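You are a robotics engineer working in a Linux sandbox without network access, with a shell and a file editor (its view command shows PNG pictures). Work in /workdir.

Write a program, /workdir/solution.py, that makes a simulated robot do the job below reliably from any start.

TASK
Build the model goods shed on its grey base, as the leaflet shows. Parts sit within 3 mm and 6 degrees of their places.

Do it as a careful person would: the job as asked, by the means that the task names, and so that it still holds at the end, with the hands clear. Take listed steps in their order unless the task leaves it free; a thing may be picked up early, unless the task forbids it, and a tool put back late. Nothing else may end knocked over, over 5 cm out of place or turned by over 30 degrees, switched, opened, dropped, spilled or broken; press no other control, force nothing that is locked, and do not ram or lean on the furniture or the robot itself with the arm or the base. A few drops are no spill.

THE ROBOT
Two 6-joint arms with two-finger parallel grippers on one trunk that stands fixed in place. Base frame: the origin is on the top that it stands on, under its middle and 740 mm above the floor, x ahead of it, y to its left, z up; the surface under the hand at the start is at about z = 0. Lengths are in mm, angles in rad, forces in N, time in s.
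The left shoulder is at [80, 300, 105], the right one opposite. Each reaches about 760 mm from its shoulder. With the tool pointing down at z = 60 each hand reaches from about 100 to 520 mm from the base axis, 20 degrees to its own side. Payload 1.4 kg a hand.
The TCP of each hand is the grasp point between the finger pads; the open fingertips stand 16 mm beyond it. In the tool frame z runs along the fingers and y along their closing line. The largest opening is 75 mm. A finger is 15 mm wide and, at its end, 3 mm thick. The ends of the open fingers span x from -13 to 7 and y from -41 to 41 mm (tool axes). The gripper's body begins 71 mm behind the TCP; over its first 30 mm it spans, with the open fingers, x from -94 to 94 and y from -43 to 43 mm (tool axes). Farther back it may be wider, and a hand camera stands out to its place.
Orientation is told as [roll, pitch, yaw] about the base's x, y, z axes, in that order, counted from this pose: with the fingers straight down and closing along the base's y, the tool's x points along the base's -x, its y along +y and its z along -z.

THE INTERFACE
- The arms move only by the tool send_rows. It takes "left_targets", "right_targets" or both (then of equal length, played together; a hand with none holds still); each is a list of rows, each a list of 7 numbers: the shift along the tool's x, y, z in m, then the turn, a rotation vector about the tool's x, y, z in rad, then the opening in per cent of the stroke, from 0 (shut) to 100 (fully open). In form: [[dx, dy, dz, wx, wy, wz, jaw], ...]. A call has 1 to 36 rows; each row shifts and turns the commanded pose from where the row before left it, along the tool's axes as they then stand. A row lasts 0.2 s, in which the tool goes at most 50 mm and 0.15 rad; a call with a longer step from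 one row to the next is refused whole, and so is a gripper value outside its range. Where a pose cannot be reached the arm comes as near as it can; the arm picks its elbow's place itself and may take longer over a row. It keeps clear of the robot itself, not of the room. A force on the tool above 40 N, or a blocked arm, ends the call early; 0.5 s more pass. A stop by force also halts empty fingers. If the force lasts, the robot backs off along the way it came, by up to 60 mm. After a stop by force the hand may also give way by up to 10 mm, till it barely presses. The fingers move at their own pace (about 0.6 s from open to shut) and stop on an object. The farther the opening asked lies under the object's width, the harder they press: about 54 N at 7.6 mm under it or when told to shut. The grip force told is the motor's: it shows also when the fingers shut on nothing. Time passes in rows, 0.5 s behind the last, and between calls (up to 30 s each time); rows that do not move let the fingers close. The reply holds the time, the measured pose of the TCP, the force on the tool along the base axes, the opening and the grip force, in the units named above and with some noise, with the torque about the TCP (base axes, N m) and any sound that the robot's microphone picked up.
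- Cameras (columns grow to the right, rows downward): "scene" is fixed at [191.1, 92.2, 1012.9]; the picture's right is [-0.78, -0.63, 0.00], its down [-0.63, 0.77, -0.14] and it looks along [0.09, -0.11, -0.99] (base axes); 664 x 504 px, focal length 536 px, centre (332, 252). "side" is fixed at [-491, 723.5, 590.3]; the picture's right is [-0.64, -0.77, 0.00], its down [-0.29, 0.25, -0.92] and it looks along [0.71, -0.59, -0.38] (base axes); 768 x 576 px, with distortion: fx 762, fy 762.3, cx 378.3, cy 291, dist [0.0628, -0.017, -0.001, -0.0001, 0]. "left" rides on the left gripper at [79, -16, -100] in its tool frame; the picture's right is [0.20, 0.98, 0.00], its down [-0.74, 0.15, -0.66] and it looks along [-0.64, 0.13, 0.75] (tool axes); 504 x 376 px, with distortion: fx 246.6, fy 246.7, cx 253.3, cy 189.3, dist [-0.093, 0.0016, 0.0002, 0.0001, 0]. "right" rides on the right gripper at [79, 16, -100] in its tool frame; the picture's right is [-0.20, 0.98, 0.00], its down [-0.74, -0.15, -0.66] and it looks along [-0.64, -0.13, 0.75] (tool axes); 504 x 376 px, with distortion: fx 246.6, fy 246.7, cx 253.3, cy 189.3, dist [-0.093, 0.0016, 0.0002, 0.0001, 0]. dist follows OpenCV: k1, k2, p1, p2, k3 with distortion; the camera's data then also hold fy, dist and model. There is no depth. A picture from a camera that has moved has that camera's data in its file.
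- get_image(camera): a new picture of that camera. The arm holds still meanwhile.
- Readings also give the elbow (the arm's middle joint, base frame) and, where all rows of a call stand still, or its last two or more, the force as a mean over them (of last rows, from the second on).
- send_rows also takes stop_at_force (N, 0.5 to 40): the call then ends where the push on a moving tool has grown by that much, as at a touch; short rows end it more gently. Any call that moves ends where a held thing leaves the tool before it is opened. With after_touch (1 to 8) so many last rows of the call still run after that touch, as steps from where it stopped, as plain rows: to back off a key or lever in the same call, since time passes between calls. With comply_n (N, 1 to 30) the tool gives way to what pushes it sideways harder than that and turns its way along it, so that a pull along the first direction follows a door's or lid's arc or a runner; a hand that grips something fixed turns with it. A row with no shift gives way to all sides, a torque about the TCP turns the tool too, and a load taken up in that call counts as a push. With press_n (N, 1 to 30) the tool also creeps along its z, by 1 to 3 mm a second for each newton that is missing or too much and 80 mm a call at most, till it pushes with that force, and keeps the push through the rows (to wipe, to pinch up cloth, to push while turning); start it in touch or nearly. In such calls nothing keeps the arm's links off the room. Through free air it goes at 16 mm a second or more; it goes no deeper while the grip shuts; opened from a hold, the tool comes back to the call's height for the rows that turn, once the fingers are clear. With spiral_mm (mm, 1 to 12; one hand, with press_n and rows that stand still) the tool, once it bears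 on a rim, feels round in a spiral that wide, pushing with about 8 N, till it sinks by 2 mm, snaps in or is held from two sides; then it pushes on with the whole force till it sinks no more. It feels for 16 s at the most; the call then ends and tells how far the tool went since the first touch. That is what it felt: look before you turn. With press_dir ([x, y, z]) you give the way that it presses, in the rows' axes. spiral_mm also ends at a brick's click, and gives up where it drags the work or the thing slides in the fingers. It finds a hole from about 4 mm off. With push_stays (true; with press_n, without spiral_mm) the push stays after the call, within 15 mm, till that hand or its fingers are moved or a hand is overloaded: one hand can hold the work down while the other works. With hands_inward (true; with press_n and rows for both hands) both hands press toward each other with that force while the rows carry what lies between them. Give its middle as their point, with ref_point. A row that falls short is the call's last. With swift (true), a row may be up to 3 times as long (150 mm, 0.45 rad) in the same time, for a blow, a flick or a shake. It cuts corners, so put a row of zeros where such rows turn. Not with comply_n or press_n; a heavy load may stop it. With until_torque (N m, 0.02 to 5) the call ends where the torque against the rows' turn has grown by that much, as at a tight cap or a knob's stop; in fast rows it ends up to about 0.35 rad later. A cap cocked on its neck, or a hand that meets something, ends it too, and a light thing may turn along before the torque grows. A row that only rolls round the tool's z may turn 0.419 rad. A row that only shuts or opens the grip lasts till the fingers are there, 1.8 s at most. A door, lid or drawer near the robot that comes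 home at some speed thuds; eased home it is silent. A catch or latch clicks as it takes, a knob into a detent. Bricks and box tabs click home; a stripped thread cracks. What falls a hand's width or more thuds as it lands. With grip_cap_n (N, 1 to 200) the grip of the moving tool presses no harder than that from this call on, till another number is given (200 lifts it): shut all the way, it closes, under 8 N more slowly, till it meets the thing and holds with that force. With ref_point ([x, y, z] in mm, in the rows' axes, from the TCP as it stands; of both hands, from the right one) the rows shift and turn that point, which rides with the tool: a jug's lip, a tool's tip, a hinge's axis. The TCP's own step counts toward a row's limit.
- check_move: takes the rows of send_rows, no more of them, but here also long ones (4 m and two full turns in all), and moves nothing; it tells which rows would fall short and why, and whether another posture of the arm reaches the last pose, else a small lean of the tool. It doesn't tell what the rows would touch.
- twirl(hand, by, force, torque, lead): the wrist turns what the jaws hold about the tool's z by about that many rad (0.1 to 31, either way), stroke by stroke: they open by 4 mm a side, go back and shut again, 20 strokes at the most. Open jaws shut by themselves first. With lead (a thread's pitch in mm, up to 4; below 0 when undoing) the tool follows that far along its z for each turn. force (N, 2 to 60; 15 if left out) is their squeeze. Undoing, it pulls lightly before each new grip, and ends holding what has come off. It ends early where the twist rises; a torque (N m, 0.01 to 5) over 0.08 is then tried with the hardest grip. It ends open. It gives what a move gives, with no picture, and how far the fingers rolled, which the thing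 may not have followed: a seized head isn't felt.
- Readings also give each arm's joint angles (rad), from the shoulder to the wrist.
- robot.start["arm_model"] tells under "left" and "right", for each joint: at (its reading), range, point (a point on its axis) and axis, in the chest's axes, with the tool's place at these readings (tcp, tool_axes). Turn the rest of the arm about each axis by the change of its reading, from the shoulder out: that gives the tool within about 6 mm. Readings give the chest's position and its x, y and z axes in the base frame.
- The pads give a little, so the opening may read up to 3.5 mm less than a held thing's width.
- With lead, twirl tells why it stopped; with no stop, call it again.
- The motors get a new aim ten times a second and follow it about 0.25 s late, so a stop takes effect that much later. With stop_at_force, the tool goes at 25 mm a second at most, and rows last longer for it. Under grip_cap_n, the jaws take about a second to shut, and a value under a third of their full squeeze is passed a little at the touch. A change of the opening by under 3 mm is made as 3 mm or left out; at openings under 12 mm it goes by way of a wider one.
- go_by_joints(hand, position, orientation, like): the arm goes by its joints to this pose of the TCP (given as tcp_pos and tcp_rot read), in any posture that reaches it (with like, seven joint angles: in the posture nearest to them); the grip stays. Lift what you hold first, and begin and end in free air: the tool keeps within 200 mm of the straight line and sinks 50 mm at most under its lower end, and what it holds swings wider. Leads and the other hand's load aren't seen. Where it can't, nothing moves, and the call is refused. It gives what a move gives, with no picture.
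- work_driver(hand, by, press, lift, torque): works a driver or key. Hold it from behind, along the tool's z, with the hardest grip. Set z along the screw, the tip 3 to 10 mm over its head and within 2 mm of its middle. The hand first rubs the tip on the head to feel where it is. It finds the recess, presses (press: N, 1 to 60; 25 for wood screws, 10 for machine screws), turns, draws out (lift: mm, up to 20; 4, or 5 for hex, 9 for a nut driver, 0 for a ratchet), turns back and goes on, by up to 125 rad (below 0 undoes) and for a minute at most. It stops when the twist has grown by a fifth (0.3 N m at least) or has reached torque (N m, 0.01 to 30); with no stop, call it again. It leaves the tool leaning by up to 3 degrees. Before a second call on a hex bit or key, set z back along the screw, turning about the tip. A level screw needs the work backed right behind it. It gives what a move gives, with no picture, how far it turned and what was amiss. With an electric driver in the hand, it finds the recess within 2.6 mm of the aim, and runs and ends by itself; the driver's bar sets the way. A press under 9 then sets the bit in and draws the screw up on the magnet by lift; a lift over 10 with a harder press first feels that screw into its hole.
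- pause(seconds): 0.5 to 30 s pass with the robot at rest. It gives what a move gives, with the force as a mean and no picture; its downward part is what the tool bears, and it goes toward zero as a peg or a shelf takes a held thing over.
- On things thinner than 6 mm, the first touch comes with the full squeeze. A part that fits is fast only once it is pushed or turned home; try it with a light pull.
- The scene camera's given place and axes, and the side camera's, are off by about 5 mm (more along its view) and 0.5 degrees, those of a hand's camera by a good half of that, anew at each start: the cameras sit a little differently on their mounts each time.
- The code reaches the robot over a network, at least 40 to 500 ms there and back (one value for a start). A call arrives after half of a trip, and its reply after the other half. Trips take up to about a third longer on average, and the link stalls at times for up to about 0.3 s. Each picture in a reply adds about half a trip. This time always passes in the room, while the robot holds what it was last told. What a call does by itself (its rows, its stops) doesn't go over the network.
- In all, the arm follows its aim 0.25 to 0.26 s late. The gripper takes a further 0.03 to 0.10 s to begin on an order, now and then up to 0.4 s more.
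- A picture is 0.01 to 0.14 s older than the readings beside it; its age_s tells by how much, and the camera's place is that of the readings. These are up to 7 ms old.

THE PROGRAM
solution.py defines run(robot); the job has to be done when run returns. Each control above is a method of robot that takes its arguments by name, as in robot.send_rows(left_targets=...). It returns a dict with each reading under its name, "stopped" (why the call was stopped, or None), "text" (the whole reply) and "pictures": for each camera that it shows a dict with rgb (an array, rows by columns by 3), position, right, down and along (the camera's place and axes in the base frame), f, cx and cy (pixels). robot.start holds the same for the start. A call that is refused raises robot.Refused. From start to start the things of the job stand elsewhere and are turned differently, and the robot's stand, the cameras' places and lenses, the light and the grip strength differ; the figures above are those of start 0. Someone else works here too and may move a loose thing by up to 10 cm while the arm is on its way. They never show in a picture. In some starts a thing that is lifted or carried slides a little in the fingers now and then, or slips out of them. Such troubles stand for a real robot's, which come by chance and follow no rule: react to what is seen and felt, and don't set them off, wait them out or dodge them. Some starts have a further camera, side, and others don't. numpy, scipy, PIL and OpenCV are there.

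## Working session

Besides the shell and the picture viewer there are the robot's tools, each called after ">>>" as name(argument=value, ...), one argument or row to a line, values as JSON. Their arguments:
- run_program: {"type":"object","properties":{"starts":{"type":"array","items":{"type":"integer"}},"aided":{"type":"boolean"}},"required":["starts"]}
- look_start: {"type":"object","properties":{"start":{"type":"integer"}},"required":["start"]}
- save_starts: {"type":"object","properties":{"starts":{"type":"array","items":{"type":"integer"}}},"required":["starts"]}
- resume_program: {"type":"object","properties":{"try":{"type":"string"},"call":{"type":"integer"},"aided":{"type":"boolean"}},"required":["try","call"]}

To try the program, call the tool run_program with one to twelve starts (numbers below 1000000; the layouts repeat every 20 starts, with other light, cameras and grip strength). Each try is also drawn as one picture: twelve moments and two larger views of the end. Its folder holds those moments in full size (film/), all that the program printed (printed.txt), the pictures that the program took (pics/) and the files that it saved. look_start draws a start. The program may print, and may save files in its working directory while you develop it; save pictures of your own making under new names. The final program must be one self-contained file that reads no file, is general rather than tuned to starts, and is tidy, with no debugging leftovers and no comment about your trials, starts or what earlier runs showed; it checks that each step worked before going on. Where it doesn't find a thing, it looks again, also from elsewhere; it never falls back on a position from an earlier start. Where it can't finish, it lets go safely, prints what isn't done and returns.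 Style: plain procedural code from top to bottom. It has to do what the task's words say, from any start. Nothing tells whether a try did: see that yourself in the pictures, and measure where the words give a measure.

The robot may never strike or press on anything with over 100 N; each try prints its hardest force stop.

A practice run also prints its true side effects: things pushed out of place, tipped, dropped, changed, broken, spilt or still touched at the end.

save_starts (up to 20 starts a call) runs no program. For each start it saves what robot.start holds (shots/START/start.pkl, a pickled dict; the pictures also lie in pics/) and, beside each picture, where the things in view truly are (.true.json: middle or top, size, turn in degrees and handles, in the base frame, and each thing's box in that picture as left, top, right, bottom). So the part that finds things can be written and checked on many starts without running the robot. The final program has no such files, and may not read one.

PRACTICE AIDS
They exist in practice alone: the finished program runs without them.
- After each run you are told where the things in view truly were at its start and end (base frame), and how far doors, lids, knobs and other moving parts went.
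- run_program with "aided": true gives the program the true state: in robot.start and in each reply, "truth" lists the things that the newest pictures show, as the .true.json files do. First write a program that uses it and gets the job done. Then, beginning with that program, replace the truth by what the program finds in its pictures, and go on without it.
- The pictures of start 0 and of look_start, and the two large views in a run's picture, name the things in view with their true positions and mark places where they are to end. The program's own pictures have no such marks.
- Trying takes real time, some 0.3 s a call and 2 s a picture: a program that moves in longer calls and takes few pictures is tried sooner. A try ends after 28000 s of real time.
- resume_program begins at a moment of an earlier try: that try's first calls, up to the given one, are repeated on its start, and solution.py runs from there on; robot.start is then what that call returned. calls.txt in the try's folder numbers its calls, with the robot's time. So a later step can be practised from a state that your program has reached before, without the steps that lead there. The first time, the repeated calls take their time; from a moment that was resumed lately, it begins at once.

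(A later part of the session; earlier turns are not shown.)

```bash
cd /workdir; cat dev/src/e_vision.py dev/src/f_arms.py
```

```text
# ---------------------------------------------------------------- pictures and rays

POINT_DOUBT, LINE_DOUBT = 0.55, 0.2  # pixels
TONE_AXES = np.array([[0.58, 0.58, 0.58], [2.13, -2.13, 0], [1.23, 1.23, -2.46]], np.float32).T
GAMMA = 1.7  # on this scale of brightness a blurred edge is steepest where it truly lies
MODEL_DOUBT = spread(0.08, 0.08, 0.08, 0.05, 0.05, 0.05)


def camera_pose(picture):
    left, _, right = np.linalg.svd(np.c_[picture["right"], picture["down"], picture["along"]])
    return pose(left @ right, picture["position"])


def make_view(name, picture):
    rgb = picture["rgb"].astype(np.float32)
    return {"camera": name, "rgb": rgb, "size": np.array(rgb.shape[1::-1]), "slopes": {},
            "focal": np.array([picture["f"], picture.get("fy", picture["f"])]),
            "centre": np.array([picture["cx"], picture["cy"]]),
            "dist": np.array(picture.get("dist", np.zeros(5)), float)}


def distort(view, xy):
    k1, k2, p1, p2, k3 = view["dist"]
    x, y = xy[..., 0], xy[..., 1]
    r2 = np.minimum(x * x + y * y, 3.0)
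    gain = 1 + r2 * (k1 + r2 * (k2 + r2 * k3))
    return np.stack([x * gain + 2 * p1 * x * y + p2 * (r2 + 2 * x * x),
                     y * gain + 2 * p2 * x * y + p1 * (r2 + 2 * y * y)], -1)


def project(view, points):
    """The pixels of points that are given in the camera's axes."""
    return distort(view, points[..., :2] / np.maximum(points[..., 2:], 1.0)) * view["focal"] + view["centre"]


def rays(view, pixels):
    """The directions, in the camera's axes and with z = 1, of these pixels."""
    wanted = (pixels - view["centre"]) / view["focal"]
    xy = wanted.copy()
    for _ in range(12):
        xy += wanted - distort(view, xy)
    return np.concatenate([xy, np.ones_like(xy[..., :1])], -1)


def cast(C, directions, names):
    """What rays from the camera pose C meet first: depth, index into names, usual colour, and colours in light and in shade."""
    count = len(directions)
    falling = directions @ C[2, :3]
    depth = np.where(falling < -1e-3, (-0.3 - C[2, 3]) / np.minimum(falling, -1e-3), 1e4)
    owner, paint, upward = np.full(count, -1), np.zeros(count, int), np.ones(count)
    for index, name in enumerate(names):
        form, T = FRAMES[name]["form"], where(name)
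        local = inverse(T) @ C
        origin, ways = local[:3, 3], directions @ local[:3, :3].T + 1e-9
        a, b = (form["low"] - 0.1 - origin) / ways, (form["high"] + 0.1 - origin) / ways
        enter, leave = np.minimum(a, b).max(1), np.maximum(a, b).min(1)
        near = np.flatnonzero((enter < leave) & (leave > 0) & (enter < depth))
        if not len(near):
            continue
        normals = form["planes"][..., :3]
        rate = (ways[near] @ normals.reshape(-1, 3).T).reshape(len(near), *normals.shape[:2]) + 1e-12
        reach = -(normals @ origin + form["planes"][..., 3]) / rate
        entering = np.where(rate < 0, reach, -1e9)
        enter = entering.max(2)
        enter[(enter > np.where(rate > 0, reach, 1e9).min(2)) | (enter < 0)] = 1e9
        first, each = enter.argmin(1), np.arange(len(near))
        hit = enter[each, first] < depth[near]
        face, chosen = entering[each, first].argmax(1)[hit], near[hit]
        depth[chosen], owner[chosen] = enter[each, first][hit], index
        paint[chosen] = form["paints"][first[hit]]
        upward[chosen] = normals[first[hit], face] @ T[2, :3]
    lit = np.clip(upward * 2, 0, 2).round()[:, None] / 2
    return depth, owner, PAINT_COLOURS[paint, 0] * lit + PAINT_COLOURS[paint, 1] * (1 - lit), PAINT_COLOURS[paint]


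def tone(rgb):
    """Colours as brightness and two hues, on a scale where a step is the same in light and shade."""
    return np.log(rgb + 25.0) @ TONE_AXES


def bare_table(points):
    """Whether the table at these points is free of other people's work."""
    if "mat" not in FRAMES:
        return np.ones(len(points), bool)
    return (np.abs(points[:, 1] - where("mat")[1, 3]) < 350) & (points[:, 0] > 0) & (points[:, 0] < 800)


def expected_edges(view, names, spacing=3.0):
    """The edge points of these things that the camera should see, with the colours on either side."""
    C, everything = where(view["camera"]), things()
    found = []
    for index, name in enumerate(names):
        strewn, T = FRAMES[name]["form"]["strewn"], inverse(C) @ where(name)
        seen = apply(T, strewn[:, :3])
        pixels = project(view, seen)
        along = project(view, seen + 0.5 * strewn[:, 3:6] @ T[:3, :3].T) - pixels
        keep = (seen[:, 2] > 15) & (pixels > 3).all(1) & (pixels < view["size"] - 4).all(1)
        keep &= length(along) * seen[:, 2] > 0.08 * view["focal"][0]
        found.append(np.c_[np.full(len(seen), index), strewn[:, :3], seen, pixels, unit(along)[:, ::-1] * (1, -1), strewn[:, 6]][keep])
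    found = np.concatenate(found)
    cells = np.c_[found[:, 0], found[:, 7:9] // spacing, found[:, 6] // 4, np.abs(found[:, 9]) // 0.25]
    found = found[np.unique(cells.astype(int) @ [10 ** 11, 10 ** 8, 10 ** 5, 10, 1], return_index=True)[1]]
    found = found[cast(C, found[:, 4:7] / found[:, 6:7], everything)[0] > found[:, 6] - 0.4]
    pixels, across = found[:, 7:9], found[:, 9:11]
    steps = np.array([-2.2, -0.15, 0.15, 2.2])[:, None, None]
    directions = rays(view, (pixels + steps * across).reshape(-1, 2))
    depth, owner, colour, extremes = cast(C, directions, everything)
    unknown = (owner < 0) & (depth > np.tile(found[:, 6], 4) + 80) & ~bare_table(apply(C, directions * depth[:, None]))
    owner, colour, extremes = owner.reshape(4, -1), colour.reshape(4, -1, 3), extremes.reshape(4, -1, 2, 3)
    jumps = length(np.diff(colour, axis=0))
    own = np.array([everything.index(name) for name in names])[found[:, 0].astype(int)]
    shaded = np.where((owner == own)[..., None], extremes[:, :, 1], colour)
    changes = np.stack([tone(each[2]) - tone(each[1]) for each in (colour, extremes[:, :, 0], shaded)], 1)
    changes = np.where(length(changes)[..., None] > 0.25, changes, changes[:, :1])
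    keep = (length(changes[:, 0]) > 0.6) & (jumps[1] > 2.5 * np.maximum(jumps[0], jumps[2])) & (owner[1:3] == own).any(0)
    keep &= ~unknown.reshape(4, -1).any(0)
    _, line, crowd = np.unique(found[keep, 0] * 1e4 + found[keep, 11], return_inverse=True, return_counts=True)
    return {"names": names, "index": found[keep, 0].astype(int), "points": found[keep, 1:4],
            "doubt": np.sqrt(POINT_DOUBT ** 2 + crowd[line] * LINE_DOUBT ** 2),
            "across": across[keep], "changes": changes[keep].astype(np.float32)}


def edge_pixels(view, edges):
    """The pixels of the edge points, and how they move with small nudges of their things."""
    names, each = edges["names"], np.arange(len(edges["index"]))
    T = np.array([where(name, view["camera"]) for name in names])[edges["index"]]
    seen = apply(T, edges["points"][:, None])[:, 0]
    pixels = project(view, seen)
    shifts = np.stack([(project(view, seen + 0.01 * T[:, :3, k]) - pixels) / 0.01 for k in range(3)], -1)
    moves = np.zeros((len(each), len(names), 2, 6))
    moves[each, edges["index"]] = np.concatenate([shifts, np.cross(edges["points"][:, None], shifts)], -1)
    return pixels, moves.transpose(0, 2, 1, 3).reshape(len(each), 2, 6 * len(names))


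def freedom(view, names):
    """How far these things may be off in the picture, as a root of their covariance, and the
    step of the map that goes with each of its columns."""
    A = np.concatenate([rates(name, view["camera"]) for name in names])
    root = np.linalg.cholesky(A @ COV @ A.T + np.kron(np.eye(len(names)), MODEL_DOUBT))
    return A, root, COV @ np.linalg.solve(root, A).T


def sample(image, pixels):
    pixels = pixels.astype(np.float32)
    return cv2.remap(image, pixels[..., 0], pixels[..., 1], cv2.INTER_LINEAR, borderMode=cv2.BORDER_REPLICATE)


def slopes(view, blur):
    """The change of tone along x and y over about four blur widths."""
    if blur not in view["slopes"]:
        soft = cv2.GaussianBlur(tone(view["rgb"]), (0, 0), blur)
        view["slopes"][blur] = [cv2.Sobel(soft, cv2.CV_32F, dx, 1 - dx, scale=np.hypot(blur, 1.2) * 2.5 / 8) for dx in (1, 0)]
    return view["slopes"][blur]


def likeness(change, wanted):
    """From 0 to 1: how well changes of tone match the wanted ones in direction and size."""
    size = length(wanted)
    along = (change * wanted).sum(-1) / size
    aside = np.maximum((change * change).sum(-1) - along * along, 0)
    return np.clip(along / np.maximum(0.6 * size, 0.36), 0, 1) / (1 + aside / (0.2 + 0.12 * along * along))


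def search(view, names):
    """The step of the map, within its doubt, that brings these things roughly onto the picture."""
    edges = expected_edges(view, names, 5.0)
    if len(edges["index"]) < 8:
        return np.zeros(len(COV))
    weights = 1 / np.sqrt(np.bincount(edges["index"])[edges["index"]] + 30.0)
    some = RANDOM.choice(len(weights), min(len(weights), 220), replace=False, p=weights / weights.sum())
    edges = {key: value if key == "names" else value[some] for key, value in edges.items()}
    pixels, moves = edge_pixels(view, edges)
    _, root, steps = freedom(view, names)
    moves = moves.reshape(-1, len(root)) @ root
    _, sizes, axes = np.linalg.svd(moves / np.sqrt(len(pixels)), full_matrices=False)
    axes, sizes = axes[sizes > 0.25], sizes[sizes > 0.25]
    if not (sizes > 0.8).any():
        return np.zeros(len(COV))
    moves, wanted = moves @ axes.T, edges["changes"][:, 0]
    across = edges["across"].astype(np.float32)
    tries = RANDOM.normal(size=(1200, len(sizes))) * np.where(np.arange(len(sizes)) < 3, 1.3, 0.6)
    tries[0] = 0
    for blur in (4.0, 4.0, 2.5, 2.5, 1.5, 1.5, 1.0):
        if blur > 1.5 and blur > 0.8 * sizes[0]:
            continue
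        spots = pixels + (tries @ moves.T).reshape(len(tries), -1, 2)
        dx, dy = slopes(view, blur)
        change = sample(dx, spots) * across[:, :1] + sample(dy, spots) * across[:, 1:]
        score = likeness(change, wanted).mean(1) - 0.004 * (tries ** 2).sum(1)
        best = tries[np.argsort(-score)[:12]]
        tries = np.repeat(best, 30, axis=0)
        tries += RANDOM.normal(size=tries.shape) * np.minimum(0.55 * blur / sizes, 0.6)
        tries[::30] = best
    return steps @ axes.T @ best[0]


def measure(view, edges, pixels, reach):
    """For each edge point, how far across it the picture's own edge lies, and how alike that is."""
    across, steps = edges["across"], np.arange(-reach - 2, reach + 2.1, 0.5)
    spots = pixels[:, None] + steps[:, None] * across[:, None]
    along = across[:, None, ::-1] * (1, -1)
    line = sum(sample(view["rgb"], spots + k * along) for k in (-1.3, 0, 1.3)) / 3
    tones, line = tone(line), (line / 255) ** GAMMA
    alike = likeness((tones[:, 8:] - tones[:, :-8])[:, None], edges["changes"][:, :, None]).max(1)
    rise, way = line[:, 4:] + line[:, 3:-1] - line[:, 1:-3] - line[:, :-4], unit(line[:, 8:] - line[:, :-8])
    before, middle, after = [(rise[:, k:k + way.shape[1]] * way).sum(2) for k in (1, 2, 3)]
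    worth = alike * ((middle >= before) & (middle > after))
    worth *= np.clip(middle / ((middle * alike).max(1, keepdims=True) + 1e-4), 0, 1) ** 0.5
    steps, each = steps[4:-4], np.arange(len(pixels))
    k = (worth * np.exp(-0.5 * (steps / (0.6 * reach)) ** 2)).argmax(1)
    between = 0.5 * (before - after)[each, k] / np.minimum((before - 2 * middle + after)[each, k], -1e-3)
    return steps[k] + 0.5 * np.clip(between, -1, 1), worth[each, k]


def agreement(view, name):
    """From 0 to 1: how closely the edges of a thing lie on the picture's, with short edges weighing as much as long ones."""
    edges = expected_edges(view, [name])
    if len(edges["index"]) < 12:
        return 0.0
    misses, worth = measure(view, edges, edge_pixels(view, edges)[0], 2.5)
    return np.average(np.minimum(2 * worth, 1) * np.exp(-0.5 * (misses / 0.8) ** 2), weights=edges["doubt"] ** -2)


def fit(view, names):
    """Corrects the map till the edges of these things lie on the picture's.

    Returns, for each thing, how many edge points should show and which share of them does.
    """
    before, done = remember(), search(view, names)
    correct(done)
    for reach, softness in ((5.0, 1.5), (3.5, 0.8), (2.5, 0.5)):
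        edges = expected_edges(view, names)
        if not len(edges["index"]):
            recall(before)
            return {name: (0, 0.0) for name in names}
        pixels, moves = edge_pixels(view, edges)
        misses, worth = measure(view, edges, pixels, reach)
        A, root, steps = freedom(view, names)
        moves = np.einsum("nc,nck->nk", edges["across"], moves)
        wanted, moves = misses + moves @ (A @ done), moves @ root
        for width in softness * np.array([3, 2, 1.4, 1, 1]):
            weights = (worth / edges["doubt"] / (1 + (misses / width) ** 2)) ** 2
            known = np.eye(len(root)) + (moves.T * weights) @ moves
            best = np.linalg.solve(known, moves.T @ (weights * wanted))
            misses = wanted - moves @ best
        correct(steps @ best - done)
        done = steps @ best
    COV[:] -= steps @ (np.eye(len(root)) - np.linalg.inv(known)) @ steps.T
    counts = np.bincount(edges["index"], minlength=len(names))
    shown = np.bincount(edges["index"], (np.abs(misses) < 1.0) & (worth > 0.3), len(names))
    return dict(zip(names, zip(counts, shown / np.maximum(counts, 1))))


# ---------------------------------------------------------------- the arms

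HANDS = {"left": 1, "right": -1}
ARMS = {}
FOOT = (60.0, 300.0, 105.0)
SHOULDER, UPPER_ARM, FOREARM, FOREARM_BEND, WRIST = 20.0, 264.0, 252.24, 0.2402, 74.1
DOWN = np.diag([-1.0, 1.0, -1.0, 1.0])
WRIST_TO_TCP = at(44.0, 0.0, 166.2)
LOWEST = np.array([-2.58, -1.536, 0.45, -1.536, -1.536, -2.059])
HIGHEST = np.array([2.58, 2.059, 3.054, 1.536, 1.536, 2.059])
FRICTION = np.array([0.005, 0.004, 0.014, 0.0095, 0.009, 0.009])  # how far each joint trails its aim
LOADED_FRICTION = np.array([0, 0.0128, 0, 0.013, 0.02, 0])  # and how much farther for each 300 mm of the hand's lever
STROKE = 75.0
ERROR_KINDS = {"zero": [0.02, 0.04, 0.04, 0.05, 0.04, 0.03],
               "sag": [1e-4, 0.008, 0.008, 0.012, 0.012, 1e-4],
               "play": [0.003, 1e-4, 1e-4, 0.001, 0.001, 0.001]}
UNMODELLED = spread(1.0, 1.0, 1.0, 0.25, 0.25, 0.25)
JITTER = spread(0.4, 0.4, 0.3, 0.08, 0.08, 0.08)


def links(q):
    """The poses of upper arm, forearm, wrist and TCP on the arm's foot, at these joint angles."""
    q = np.moveaxis(q, -1, 0)
    upper = turn("z", q[0]) @ at(x=SHOULDER) @ turn("y", q[1])
    fore = upper @ at(z=UPPER_ARM) @ turn("y", q[2] - FOREARM_BEND)
    wrist = fore @ at(z=FOREARM) @ turn("y", q[3] + FOREARM_BEND) @ at(z=WRIST) @ turn("y", -np.pi)
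    return upper, fore, wrist, wrist @ turn("x", q[4]) @ turn("z", q[5]) @ DOWN @ WRIST_TO_TCP


def joints_for(T):
    """The joint angles for these poses of the TCP on the arm's foot; nan where out of reach."""
    W = T @ inverse(WRIST_TO_TCP) @ DOWN
    heading = np.arctan2(W[..., 1, 3], W[..., 0, 3])
    M = turn("z", -heading) @ W
    pitch = np.arctan2(M[..., 0, 2], M[..., 2, 2]) + np.pi
    out, up = M[..., 0, 3] - SHOULDER - WRIST * np.sin(pitch), M[..., 2, 3] - WRIST * np.cos(pitch)
    cosine = (out ** 2 + up ** 2 - UPPER_ARM ** 2 - FOREARM ** 2) / (2 * UPPER_ARM * FOREARM)
    bend = np.arccos(np.where(np.abs(cosine) < 1, cosine, np.nan))
    shoulder = np.arctan2(out, up) - np.arctan2(FOREARM * np.sin(bend), UPPER_ARM + FOREARM * np.cos(bend))
    return np.stack([heading, shoulder, bend + FOREARM_BEND, pitch - shoulder - bend - FOREARM_BEND,
                     np.arcsin(np.clip(-M[..., 1, 2], -1, 1)), np.arctan2(M[..., 1, 0], M[..., 1, 1])], -1)


def jacobian(q):
    """The shift and turn of the TCP, in the tool's axes, for each joint's turn."""
    D = inverse(links(q)[3]) @ links(q + 1e-5 * np.eye(6))[3]
    return np.c_[D[:, :3, 3], D[:, 2, 1], D[:, 0, 2], D[:, 1, 0]].T / 1e-5


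def foot_of(hand):
    return at(FOOT[0], FOOT[1] * HANDS[hand], FOOT[2])


def joints_at(hand, T):
    """The true joint angles that bring the TCP to these poses of the map."""
    return joints_for(inverse(where(hand + " foot")) @ T @ inverse(FRAMES[hand]["T"]))


def error_sizes(q, side):
    """How strongly each kind of joint error acts: always, by the hand's lever, by the last move."""
    heights = apply(links(q + 1e-4 * np.eye(7, 6))[3], [(-30, 0, -110)])[:, 0, 2]
    return {"zero": np.ones(6), "sag": (heights[6] - heights[:6]) / 1e-4 / 300, "play": side}


def joint_errors(hand, q, side):
    """How far the joints truly are from their readings."""
    return sum(FRAMES[f"{hand} {kind}"]["errors"] * size for kind, size in error_sizes(q, side).items())


def place_arm(hand):
    """Sets the arm's frame by its readings and by what is known of their errors."""
    arm = ARMS[hand]
    arm["q"] = arm["read"] + joint_errors(hand, arm["read"], arm["side"])
    sizes, J = error_sizes(arm["read"], arm["side"]), jacobian(arm["q"])
    FRAMES[hand + " arm"].update(T=links(arm["q"])[3],
                                 gain=sum(J * size @ FRAMES[f"{hand} {kind}"]["gain"] for kind, size in sizes.items()))


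def room_in_joints(hand, q):
    """How far the joints stay inside their ranges, truly and by their readings."""
    read, lead = q - FRAMES[hand + " zero"]["errors"], FRICTION + 0.004
    room = np.minimum(np.minimum(q, read - lead) - LOWEST, HIGHEST - np.maximum(q, read + lead))
    return np.nan_to_num(room.min(-1), nan=-1.0)


def take_joints(hand, read):
    """Takes in new joint readings; what the error model misses fades as the posture changes."""
    arm, rows = ARMS[hand], FRAMES[hand]["rows"]
    way = length(read - arm["read"])
    if way > 0.003:
        kept = np.exp(-way / 0.8)
        FRAMES[hand]["T"] = nudge(kept * offset(np.eye(4), FRAMES[hand]["T"]))
        COV[rows, :] *= kept
        COV[:, rows] *= kept
        loosen(hand, (1 - kept ** 2) * UNMODELLED + JITTER)
    arm["read"] = read
    place_arm(hand)


def read_pose(reply, hand):
    turned = Rotation.from_euler("xyz", reply[hand + "_tcp_rot"]).as_matrix()
    return pose(turned, reply[hand + "_tcp_pos"]) @ DOWN


def take_readings(reply):
    for hand, arm in ARMS.items():
        take_joints(hand, joints_for(inverse(foot_of(hand)) @ read_pose(reply, hand)))
        arm["opening"] = reply[hand + "_opening"]
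        if arm["held"] and arm["opening"] < 0.7 * arm["width"] - 1.5:
            say("NOTE dropped", arm["held"], where(arm["held"])[:3, 3], reply["stopped"])
            hang(arm["held"], None)
            FRAMES[arm["held"]].update(absent=True, sure=False)
            arm["held"] = None
        for side in (-1, 1):
            put(f"{hand} finger {side}", at(y=side * arm["opening"] / 2), spread(0, 0.3, 0, 0, 0, 0), hand, FINGERS[side])


def enter_arms(start):
    for hand in HANDS:
        T = read_pose(start, hand)
        ARMS[hand] = {"read": joints_for(inverse(foot_of(hand)) @ T), "side": np.zeros(6), "bias": np.zeros(6), "band": FRICTION,
                      "jaw": STROKE, "held": None}
        for kind, sizes in ERROR_KINDS.items():
            put(f"{hand} {kind}", np.eye(4), np.diag(np.square(sizes)))
        put(hand + " foot", foot_of(hand), spread(20, 20, 20, 0.4, 0.4, 0))
        put(hand + " arm", np.eye(4), np.zeros((6, 6)), hand + " foot")
        put(hand, np.eye(4), UNMODELLED, hand + " arm")
        put(hand + " grip", np.eye(4), np.zeros((6, 6)), hand)
        put(hand + " camera", inverse(T) @ camera_pose(start["pictures"][hand]), spread(2.2, 2.2, 2.8, 0.3, 0.3, 0.3), hand)
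    take_readings(start)
    for hand in HANDS:
        settle(hand, where(hand), (6, 6, 6, 30, 30, 30))


# ---------------------------------------------------------------- moving

def set_aim(robot, hand):
    """Makes the pose that the arm reads its commanded pose, from which the next rows count."""
    arm = ARMS[hand]
    arm["aim"] = np.clip(arm["read"], LOWEST + 0.01, HIGHEST - 0.01)
    T = foot_of(hand) @ links(arm["aim"])[3] @ DOWN
    try:
        take_readings(robot.go_by_joints(hand=hand, position=T[:3, 3].tolist(),
                                         orientation=Rotation.from_matrix(T[:3, :3]).as_euler("xyz").tolist()))
    except robot.Refused:
        pass


def send_aims(robot, hand, aims, rest, **options):
    """Plays these joint aims as rows. False if the robot ended that early."""
    arm, rows = ARMS[hand], []
    jaw = float(np.clip(arm["jaw"] / STROKE, 0, 1) * 100)
    for aim in aims:
        T = links(np.linspace(arm["aim"], aim, 9))[3]
        count = int(max(max(length(step[:3]) / 42, length(step[3:]) / 0.13) for step in map(offset, T, T[1:])) * 8) + 1
        T = links(np.linspace(arm["aim"], aim, count + 1))[3]
        rows += [[*(step * (0.001, 0.001, 0.001, 1, 1, 1)).tolist(), jaw] for step in map(offset, T, T[1:])]
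        arm["aim"] = aim
    rows += [[0.0] * 6 + [jaw]] * rest
    for first in range(0, len(rows), 36):
        reply = robot.send_rows(**{hand + "_targets": rows[first:first + 36]}, **options)
        take_readings(reply)
        if reply["stopped"] or "out of reach" in reply["text"]:
            set_aim(robot, hand)
            return False
    return True


def friction(hand, q):
    return ARMS[hand]["band"] + LOADED_FRICTION * np.abs(error_sizes(q, 0)["sag"])


def aims_along(hand, path):
    """The aims that lead the true joints along a path: each leads its joint by the friction."""
    arm = ARMS[hand]
    here, aim, aims = arm["q"], arm["aim"], []
    for q in path:
        moves = np.abs(q - here) > 0.0015
        side, band = np.where(moves, np.sign(q - here), arm["side"]), friction(hand, q)
        lead = side * band + arm["bias"] - joint_errors(hand, q - arm["q"] + arm["read"], side)
        if (side != arm["side"]).any():
            aims.append(np.where(moves, here + lead - 0.15 * side * band, aim))
        here, aim, arm["side"] = np.where(moves, q, here), np.where(moves, q + lead, aim), side
        aims.append(aim)
    return np.clip(aims, LOWEST + 0.003, HIGHEST - 0.003)


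def follow(robot, hand, path, rest=3, free=True):
    """Leads the arm along a path of true joint angles; in free air, learns how far it trails."""
    arm = ARMS[hand]
    before = arm["read"]
    done = len(path) > 0 and not np.isnan(path).any() and send_aims(robot, hand, aims_along(hand, path), rest)
    if done and free and rest > 1:
        trailed = np.clip(arm["aim"] - arm["read"] - arm["side"] * friction(hand, arm["q"]) - arm["bias"], -0.008, 0.008)
        stuck = np.abs(arm["read"] - before) < 0.003
        arm["bias"] = arm["bias"] + np.where(stuck, 0.5 * (trailed * arm["side"] > 0), 0.2) * trailed
        arm["band"] = np.clip(arm["band"] + 0.08 * ~stuck * trailed * arm["side"], FRICTION - 0.003, FRICTION + 0.005)
    return done


def line(hand, A, B, step=12.0):
    """The joint angles along a straight line of the TCP, without its first pose."""
    way = offset(A, B)
    count = int(max(length(way[:3]) / step, length(way[3:]) / 0.08)) + 1
    return joints_at(hand, np.array([A @ nudge(way * k / count) for k in range(1, count + 1)]))


def go_straight(robot, hand, T, step=12.0, **options):
    return follow(robot, hand, line(hand, where(hand), T, step), **options)


def set_jaws(robot, hand, opening, **options):
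    ARMS[hand]["jaw"] = opening
    return send_aims(robot, hand, [], 2, **options)
```

```bash
cd /workdir; cat dev/src/g_plan.py dev/src/h_find.py dev/src/h_gone.py
```

```text
# ---------------------------------------------------------------- keeping clear

def finger_balls():
    """Balls (x, y, z, radius) that fill the finger on the +y side, with its pad at y = 0."""
    heights, backs, thicknesses = np.array(FINGER_SECTIONS[::-1])[:, [0, 2, 4]].T
    balls = []
    for z in (13.5, 8, 1, -7, -16, -27, -40, -55, -72):
        radius = max(np.interp(z, heights, thicknesses) / 2, 2.0)
        front, back = 7.5 - radius, np.interp(z, heights, backs) + 0.7 * radius
        count = int((front - back) / max(8.0, 1.6 * radius)) + 2
        balls += [(x, radius, z, radius) for x in np.linspace(back, front, count)]
    return np.array(balls)


FINGER_BALLS = finger_balls()
BODY_BALLS = np.array([(x, y, -80, 22) for x in (-72, -44, -14) for y in (-25, 0, 25)]
                      + [(x, -6 - x / 8, -122 + x / 8, 10) for x in range(0, 70, 13)]
                      + [(-44, 0, -125, 32), (-44, 0, -166, 34), (85, -17, -109, 21)])
LINK_BALLS = [np.array(balls, float) for balls in (
    [(0, 0, z, 42) for z in (90, 150, 210, 264)],
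    [(-30, 0, z, 40) for z in (40, 100, 160, 220)],
    [(0, 0, WRIST, 42), (0, 0, 35, 36), (62, 0, 18, 40)])]
FIXTURES = {}


def hand_balls(hand, openings):
    fingers = np.concatenate([FINGER_BALLS + (0, opening / 2, 0, 0) for opening in openings])
    return np.concatenate([fingers, fingers * (1, -1, 1, 1), BODY_BALLS * (1, HANDS[hand], 1, 1)])


def moved_hull(planes, T):
    normals = planes[:, :3] @ T[:3, :3].T
    return np.c_[normals, planes[:, 3] - normals @ T[:3, 3]]


def hulls_of(names):
    return [moved_hull(planes, where(name)) for name in names for planes in FRAMES[name]["form"]["hulls"]]


def obstacles(hand, skip=()):
    """The planes of the convex hulls that this arm must keep clear of, apart from these things. The table comes first."""
    fixed = [hull for name, hulls in FIXTURES.items() if name != hand for hull in hulls]
    return fixed + hulls_of([name for name in scenery() if name not in ("mat", *skip)])


def gaps(centres, radii, hulls):
    """For each set of balls, the least gap to these hulls."""
    points = centres.reshape(-1, 3).T.astype(np.float32)
    least = np.full(points.shape[1], 1e3, np.float32)
    for planes in hulls:
        planes = planes.astype(np.float32)
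        least = np.minimum(least, (planes[:, :3] @ points + planes[:, 3:]).max(0))
    return (least.reshape(centres.shape[:-1]) - radii).min(-1, initial=1e3)


def arm_balls(hand, q, balls):
    """The centres, at each of these joint angles, and the radii of these balls on the tool and of those on the links."""
    *arm, tool = [where(hand + " foot") @ T for T in links(q)]
    centres = [apply(T, some[:, :3]) for T, some in zip([tool @ FRAMES[hand]["T"], *arm], [balls, *LINK_BALLS])]
    return np.concatenate(centres, -2), np.concatenate([balls, *LINK_BALLS])[:, 3]


def clearance(hand, q, openings, hulls, load=None):
    """The least gap, at each of these joint angles, between the room and the arm with its load,
    which is given as points in the tool's axes."""
    balls = hand_balls(hand, openings)
    if load is not None:
        balls = np.concatenate([np.c_[load, np.zeros(len(load))], balls])
    centres, radii = arm_balls(hand, q, balls)
    body = slice(len(balls) - len(BODY_BALLS), len(balls))
    upper_arm = centres[..., None, len(balls):len(balls) + 4, :]
    from_shoulder = length(centres[..., body, :] - where(hand + " foot")[:3, 3] - (0, 0, 10))
    own = (np.minimum(length(centres[..., body, None, :] - upper_arm).min(-1) - 50, from_shoulder - 88) - radii[body]).min(-1)
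    beyond_shoulder = np.arange(len(radii)) != len(balls)
    return np.minimum(own, gaps(centres[..., beyond_shoulder, :], radii[beyond_shoulder], hulls))


def load_of(hand):
    name = ARMS[hand]["held"]
    return apply(where(name, hand), FRAMES[name]["form"]["outline"]) if name else None


def ways_out(q):
    """Postures to pass next to this one: raised by more and more, or drawn back along the fingers."""
    back = joints_for(links(q)[3] @ at(z=-50))
    return [q - (0, lift, 0, 0, 0, 0) for lift in (0, 0.12, 0.25, 0.45)] + ([] if np.isnan(back).any() else [back])


def legs(corners):
    """About how far the hand goes from each of these postures to the next."""
    return length(np.diff(corners, axis=-2) * (330, 330, 330, 200, 200, 100)) + 1e-6


def postures_along(corners, ways):
    """The postures that lie so far along the legs between these corners."""
    sizes = legs(corners)[..., None, :]
    return corners[..., :1, :] + np.clip((ways[..., None] - np.cumsum(sizes, -1)) / sizes + 1, 0, 1) @ np.diff(corners, axis=-2)


def route(hand, goal):
    """Joint angles that lead to the goal, clear of the room but low with a load, and slowly at either end; None if none do."""
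    start, hulls, load = ARMS[hand]["q"], obstacles(hand), load_of(hand)
    openings = [max(ARMS[hand]["opening"], ARMS[hand]["jaw"])]
    ends = clearance(hand, np.array([start, goal]), openings, hulls, load)
    tries, best = np.array(list(itertools.product([start], ways_out(start), ways_out(goal), [goal]))), None
    for _ in range(12):
        total = legs(tries).sum(1)
        ways = total[:, None] * np.sin(np.linspace(0, np.pi / 2, 56)) ** 2
        q = postures_along(tries, ways)
        wanted = np.minimum(np.minimum(ends[0] + 0.25 * ways, ends[1] + 0.25 * (total[:, None] - ways)) - 2, 25)
        lack = ((wanted - clearance(hand, q, openings, hulls, load)) / (1 + np.maximum(wanted, 0) / 8)).max(1)
        heights = links(q)[3][..., 2, 3] * (load is not None)
        climb = heights.max(1) - heights[0, [0, -1]].max()
        cost = total + 2 * climb + 300 * np.maximum(lack, 0) + 1e4 * (room_in_joints(hand, tries[:, 1:3]).min(1) < -0.03)
        k = cost.argmin()
        if best is None or cost[k] < best[0]:
            best = cost[k], lack[k], climb[k], tries[k]
        if best[1] < 0.4 and best[2] < 50:
            break
        tries = np.repeat([best[3]], 24, axis=0)
        tries[:, 1:3] += RANDOM.normal(size=(24, 2, 6)) * (0.12, 0.15, 0.2, 0.2, 0.1, 0.2) * RANDOM.uniform(0.05, 1.3, (24, 2, 1))
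    say("  carry" if load is not None else "  way", ARMS[hand]["held"], ends.round(), round(best[1], 1), round(best[2]))
    marks = np.cumsum(legs(best[3]))
    slowly = np.array([way for way in (4, 12, 25, 45, 70, 100) if way < marks[-1] / 2])
    return postures_along(best[3], np.sort(np.r_[marks[:2], marks, slowly, marks[-1] - slowly])) if best[1] < 2.5 else None


def pass_through(robot, hand, goal):
    """Brings the arm to these joint angles, clear of the room; a move that ends early is planned anew."""
    for _ in range(3):
        set_aim(robot, hand)
        path = None if np.isnan(goal).any() else route(hand, goal)
        if path is not None and follow(robot, hand, path):
            return True
    return False


def park(robot, hand, heading=2.3):
    """Raises the arm and swings it out by this angle to its side, where it is out of the way."""
    parked = np.array([heading * HANDS[hand], -0.1, 1.4, 1.3, 0.0, 0.0])
    return np.abs(ARMS[hand]["q"] - parked).max() < 0.2 or pass_through(robot, hand, parked)


def travel(robot, hand, goal):
    return all(park(robot, other) for other in HANDS if other != hand) and pass_through(robot, hand, goal)


def enter_fixtures(scene_camera):
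    """The table, the arms' columns and the trunk with the pole that leans toward the fixed camera."""
    FIXTURES["table"] = [np.array([[0, 0, 1.0, -0.5]])]
    FIXTURES["trunk"] = [drum(52, (0, 110), "lead", sides=10)["planes"],
                         solid([(x + k * scene_camera[0], y + k * scene_camera[1], k * scene_camera[2])
                                for x in (-45, 45) for y in (-45, 45) for k in (0, 0.6)], "lead")["planes"]]
    FIXTURES["columns"] = [moved_hull(part["planes"], at(FOOT[0], FOOT[1] * side)) for side in HANDS.values()
                           for part in (drum(55, (0, 140), "lead", sides=10), block(70, 204, (0, 8), "lead"))]
    for hand in HANDS:
        FIXTURES[hand] = [moved_hull(drum(75, (0, 430), "lead", sides=10)["planes"], at(*foot_of(hand)[:2, 3]))]


# ---------------------------------------------------------------- finding things

WORK_AREA = np.array([(0.0, -760.0), (660.0, 760.0)])
COLOUR_DOUBT = np.array([0.7, 0.28, 0.28], np.float32)


def mismatch(tones, wanted):
    """From 0 to about 2: how unlike these tones are."""
    return 0.5 * np.log1p(np.square((tones - wanted) / COLOUR_DOUBT).sum(-1))


def pixel_grid(low, high, stride):
    """The middles of the squares of stride by stride pixels, from the low square up to the high one."""
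    return (np.stack(np.meshgrid(np.arange(low[0], high[0]), np.arange(low[1], high[1])), -1) + 0.5) * stride - 0.5


def exposed(colours, gain):
    """The tones that usual colours get in a picture with this gain for red, green and blue."""
    return tone(np.minimum((colours + 25.0) * gain - 25, 255)).astype(np.float32)


def colour_gain(rgb, choices):
    """The gain under which most pixels show their colour of one of the choices, and each choice shows."""
    def worth(gain):
        return sum(np.exp(-4 * mismatch(tone(rgb), exposed(colours, gain))).sum() ** 0.5 for colours in choices)

    best = max(np.concatenate([((rgb + 25) / (colours + 25))[::len(rgb) // 40 + 1] for colours in choices]), key=worth)
    for size in (0.06, 0.03):
        best = max([best, *best * np.exp(RANDOM.normal(0, size, (25, 1)) + RANDOM.normal(0, size / 4, (25, 3)))], key=worth)
    return best


def compare(view, names, stride):
    """The picture's tones, how badly these things explain them, how high those stand there, and the colour gain."""
    C, size = where(view["camera"]), view["size"] // stride
    directions = rays(view, pixel_grid((0, 0), size, stride).reshape(-1, 2))
    depth, _, colours, _ = cast(C, directions, names)
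    points = apply(C, directions * depth[:, None])
    rgb = cv2.resize(view["rgb"][:size[1] * stride, :size[0] * stride], size, interpolation=cv2.INTER_AREA)
    inside = np.flatnonzero(((points[:, :2] > WORK_AREA[0]) & (points[:, :2] < WORK_AREA[1])).all(1))
    some = RANDOM.choice(inside, 3000) if len(inside) else np.arange(len(points))
    choices = [colours[some]] if "mat" in names else [colours[some], np.array(PAINTS["mat"][0])]
    gain = colour_gain(rgb.reshape(-1, 3)[some], choices)
    tones = tone(rgb)
    return (tones, mismatch(tones, exposed(colours, gain).reshape(tones.shape)), points[:, 2].reshape(tones.shape[:2])), gain


def slide(view, name, compared, gain, stride, reach):
    """Slides the likeness of a thing over the picture by up to so many squares.

    Returns how much better, up to 1, it explains the picture at its best, and the shift on the table to there.
    """
    C, names = where(view["camera"]), family(name)
    outline = np.concatenate([apply(where(other), FRAMES[other]["form"]["outline"]) for other in names])
    pixels = np.clip(project(view, apply(inverse(C), outline)), -0.2 * view["size"], 1.2 * view["size"]) / stride
    low, high = pixels.min(0).astype(int) - 5, pixels.max(0).astype(int) + 7
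    grid = pixel_grid(low, high, stride)
    _, owner, colour, _ = cast(C, rays(view, grid.reshape(-1, 2)), names)
    inside = (owner >= 0).reshape(grid.shape[:2]).astype(np.float32)
    rim = cv2.dilate(inside, np.ones((11, 11))) - cv2.dilate(inside, np.ones((5, 5)))
    rows, columns = [np.arange(low[k] - reach, high[k] + reach) for k in (1, 0)]
    tones, miss, height = [image[np.ix_(rows.clip(0, len(image) - 1), columns.clip(0, image.shape[1] - 1))] for image in compared]
    shown = (height < outline[:, 2].max()) * np.outer(rows == rows.clip(0, len(compared[1]) - 1), columns == columns.clip(0, compared[1].shape[1] - 1))
    score = -(name != "leaflet") * 0.7 * cv2.matchTemplate(miss * shown, rim, cv2.TM_CCORR) / rim.sum()
    _, firsts, shade = np.unique(colour @ (1, 512, 512 ** 2) * (owner >= 0), return_index=True, return_inverse=True)
    for k in range(1, len(firsts)):
        better = (miss - mismatch(tones, exposed(colour[firsts[k]], gain))) * shown
        score += cv2.matchTemplate(better, (shade == k).reshape(inside.shape).astype(np.float32), cv2.TM_CCORR) / inside.sum()
    _, best, _, spot = cv2.minMaxLoc(score)
    middle = outline.mean(0)
    way = C[:3, :3] @ rays(view, project(view, apply(inverse(C), [middle]))[0] + (np.array(spot) - reach) * stride)
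    return best, C[:3, 3] + way * (middle[2] - C[2, 3]) / way[2] - middle


def candidates(view, name, span, area):
    """The poses, with scores and the best first, in which the picture may show a thing that stands
    upright within this area, turned by up to this angle either way."""
    frame, C, kept = FRAMES[name], where(view["camera"]), FRAMES[name]["T"]
    size = (frame["form"]["high"] - frame["form"]["low"])[:2]
    pixel = C[2, 3] / view["focal"][0]
    stride, cell = int(np.sqrt(size.prod()) / pixel / 35) + 1, 0.09 * C[2, 3] + 0.1 * size.max()
    others = [other for other in things() if other not in family(name)]
    compared, gain = compare(view, others, stride)
    taken = hulls_of(set(others) - {"mat"}) + FIXTURES["trunk"] + FIXTURES["columns"]
    cells = np.stack(np.meshgrid(*[np.linspace(a, b, int((b - a) / cell) * 2 + 3)[1::2] for a, b in area.T], 0), -1).reshape(-1, 3)
    seen = apply(inverse(C), cells)
    cells = cells[(seen[:, 2] > 0.5 * length(seen)) & (np.abs(project(view, seen) / view["size"] - 0.5) < 0.56).all(1)]

    def attempt(T, reach):
        frame["T"] = T
        score, shift = slide(view, name, compared, gain, stride, int(reach / pixel / stride) + 1)
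        T = at(*shift) @ T
        free = score > 0 and (T[:2, 3] > area[0]).all() and (T[:2, 3] < area[1]).all() and gaps(apply(T, [frame["form"]["outline"].mean(0)]), 0, taken) > 0
        return score if free else -1.0, T

    step = 30 * DEG * min(1.0, (size.min() / size.max()) ** 0.5 * 1.2)
    yaws = np.linspace(-span, span, 2 * int(2 * span / step) + 3)[1::2]
    found = [max((attempt(at(*middle, yaw), 0.75 * cell) for yaw in yaws), key=first) for middle in cells]
    found = sorted(found, key=first, reverse=True)[:4]
    for turned in (0.33 * step, 0.11 * step):
        found = [max((attempt(pose(rotation((0, 0, k * turned)) @ T[:3, :3], T[:3, 3]), 0.15 * cell) for k in (-1, 0, 1)), key=first)
                 for _, T in found]
    frame["T"] = kept
    return sorted(found, key=first, reverse=True)


def first(pair):
    return pair[0]


# ---------------------------------------------------------------- finding a thing that has been moved or has fallen

CUBE_TURNS = pose(Rotation.create_group("O").as_matrix())
GRID = 2.0
FIRST_VIEWS = {}


def clue(view, name):
    """Adds to a picture how much better than the map each paint of a missing thing explains each spot of it.
    What the fixed camera has shown from the start counts for less."""
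    stride = 1 if view["camera"] == "scene camera" else 2
    (tones, miss, height), gain = compare(view, [other for other in things() if name not in lineage(other)], stride)
    miss, better = cv2.erode(miss, np.ones((3, 3))), np.zeros((len(PAINTS), *miss.shape), np.float32)
    for paint in np.unique(skin_of(name)[:, 6]).astype(int):
        better[paint, 1:-1, 1:-1] = (miss - mismatch(tones, exposed(PAINT_COLOURS[paint, :, None, None], gain)).min(0))[1:-1, 1:-1]
    if stride == 1:
        change = cv2.blur(mismatch(tones, tone(FIRST_VIEWS["scene"]["rgb"])), (3, 3))
        better = np.minimum(better, better * (0.3 + 2 * change))
    return {**view, "pose": where(view["camera"]), "stride": stride, "better": better, "height": height}


def skin_of(name):
    """Points on a thing and all that is on it, in its own axes, with their normals and paints."""
    skins = [(where(other, name), frame["form"]["skin"]) for other, frame in FRAMES.items() if frame["form"] and name in lineage(other)]
    return np.concatenate([np.c_[apply(T, skin[:, :3]), skin[:, 3:6] @ T[:3, :3].T, skin[:, 6]] for T, skin in skins])


def support_for(view, points, paints):
    """How strongly a clue speaks for these paints at these points; 0 where they are hidden."""
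    pixels = (project(view, apply(inverse(view["pose"]), points)) + 0.5) / view["stride"]
    columns, rows = np.moveaxis(np.clip(pixels, 0, np.array(view["height"].shape[::-1]) - 1).astype(int), -1, 0)
    return view["better"][paints, rows, columns] * (view["height"][rows, columns] < points[..., 2] + 3)


def relief(name, area):
    """The points of a grid over this area, at the height of what stands there besides this thing."""
    grid = np.stack(np.meshgrid(*[np.arange(low, high, GRID) for low, high in area.T], indexing="ij"), -1)
    directions = np.c_[grid.reshape(-1, 2) / 1e5, np.full(grid.size // 2, -1.0)]
    depth = cast(at(z=1e5), directions, [other for other in scenery() if not {name, "leaflet"} & set(lineage(other))])[0]
    return np.dstack([grid, cv2.erode((1e5 - depth).reshape(grid.shape[:2]), np.ones((3, 3)))])


def likelihood(points, last, searched):
    """From 0 to 1: a thing is likeliest to be near where it was last, clear of the robot, and not where it was sought in vain."""
    chance = (gaps(points[..., None, :], 0, FIXTURES["trunk"] + FIXTURES["columns"]) > 20) / (1 + (length(points[..., :2] - last[:2]) / 250) ** 2)
    for place in searched:
        chance *= 1 - 0.4 * np.exp(-(length(points[..., :2] - place[:2]) / 30) ** 2)
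    return chance


def resting_poses(clues, name, area, last, searched):
    """The few poses, with scores and the best first, in which a thing lies in this area so that it explains the clues."""
    ground, skin = relief(name, area), RANDOM.permutation(skin_of(name))[:300]
    middle, size = skin[:, :3].mean(0), length(np.ptp(skin[:, :3], axis=0))
    leaning = np.array([1.0, 1.0, 0.0]) * (name in STEPS)
    turns = CUBE_TURNS[(CUBE_TURNS[:, 2, 2] > 0.5) | (name in STEPS)]

    def lay(poses, count):
        """Lets poses of the thing's middle down onto the ground, and scores them by so many points."""
        points = apply(poses, skin[:count, :3] - middle)
        cells = np.clip((points[..., :2] - area[0]) / GRID + 0.5, 0, np.array(ground.shape[:2]) - 1).astype(int)
        lift = (ground[cells[..., 0], cells[..., 1], 2] - points[..., 2]).max(-1)
        points[..., 2] += lift[..., None]
        poses[..., 2, 3] += lift
        normals, total = skin[:count, 3:6] @ np.swapaxes(poses[..., :3, :3], -1, -2), 0
        for view in clues:
            facing = np.maximum((normals * unit(view["pose"][:3, 3] - points)).sum(-1), 0)
            total += 4 * (facing * support_for(view, points, skin[:count, 6].astype(int))).mean(-1)
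        return total * likelihood(poses[..., :3, 3], last, searched)

    def shaken(poses, shift, angle):
        sizes = RANDOM.random((len(poses), 1)) * (RANDOM.random((len(poses), 5)) < 0.6)
        turned = Rotation.from_rotvec(RANDOM.normal(0, angle, (len(poses), 3)) * sizes[:, 2:] * (leaning + (0, 0, 1))).as_matrix()
        return pose(turned @ poses[:, :3, :3], poses[:, :3, 3] + np.c_[RANDOM.normal(0, shift, (len(poses), 2)) * sizes[:, :2], 0 * sizes[:, 0]])

    def climb(poses, widths, count):
        for width in widths:
            tries = shaken(np.repeat(poses, 24, axis=0), width * size / 8, width * 0.5).reshape(-1, 24, 4, 4)
            tries[:, 0] = poses
            scores = lay(tries, count)
            poses = tries[np.arange(len(tries)), scores.argmax(1)]
        order = np.argsort(-scores.max(1))
        return poses[order], scores.max(1)[order]

    spots = (ground + (0, 0, 5)).reshape(-1, 3)
    heat = sum(support_for(view, spots, np.unique(skin[:, 6:], axis=0).astype(int)).max(0) for view in clues)
    heat = cv2.GaussianBlur(np.maximum(heat, 1e-3).reshape(ground.shape[:2]), (0, 0), size / 8 / GRID).ravel()
    heat = (heat * likelihood(spots, last, searched)) ** 4
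    spots = RANDOM.choice(spots, 8000, p=heat / heat.sum())
    poses = shaken(at(*spots.T, RANDOM.uniform(-np.pi, np.pi, len(spots))) @ RANDOM.choice(turns, len(spots)), size / 8, 0.4)
    poses, _ = climb(poses[np.argsort(-lay(poses, 80))[:60]], (1, 1, 1, 0.7, 0.7, 0.5, 0.5), 120)
    poses, scores = climb(np.concatenate([poses[:8], poses[0] @ turns]), (0.7, 0.7, 0.5, 0.5, 0.35, 0.35, 0.2, 0.2, 0.1, 0.1), 300)
    found = []
    for score, T in zip(scores, poses @ at(*-middle)):
        if all(np.trace((inverse(other) @ T @ symmetries(name)).T).max() < 3.5 for _, other in found):
            found.append((score, T))
    return found[:4]
```

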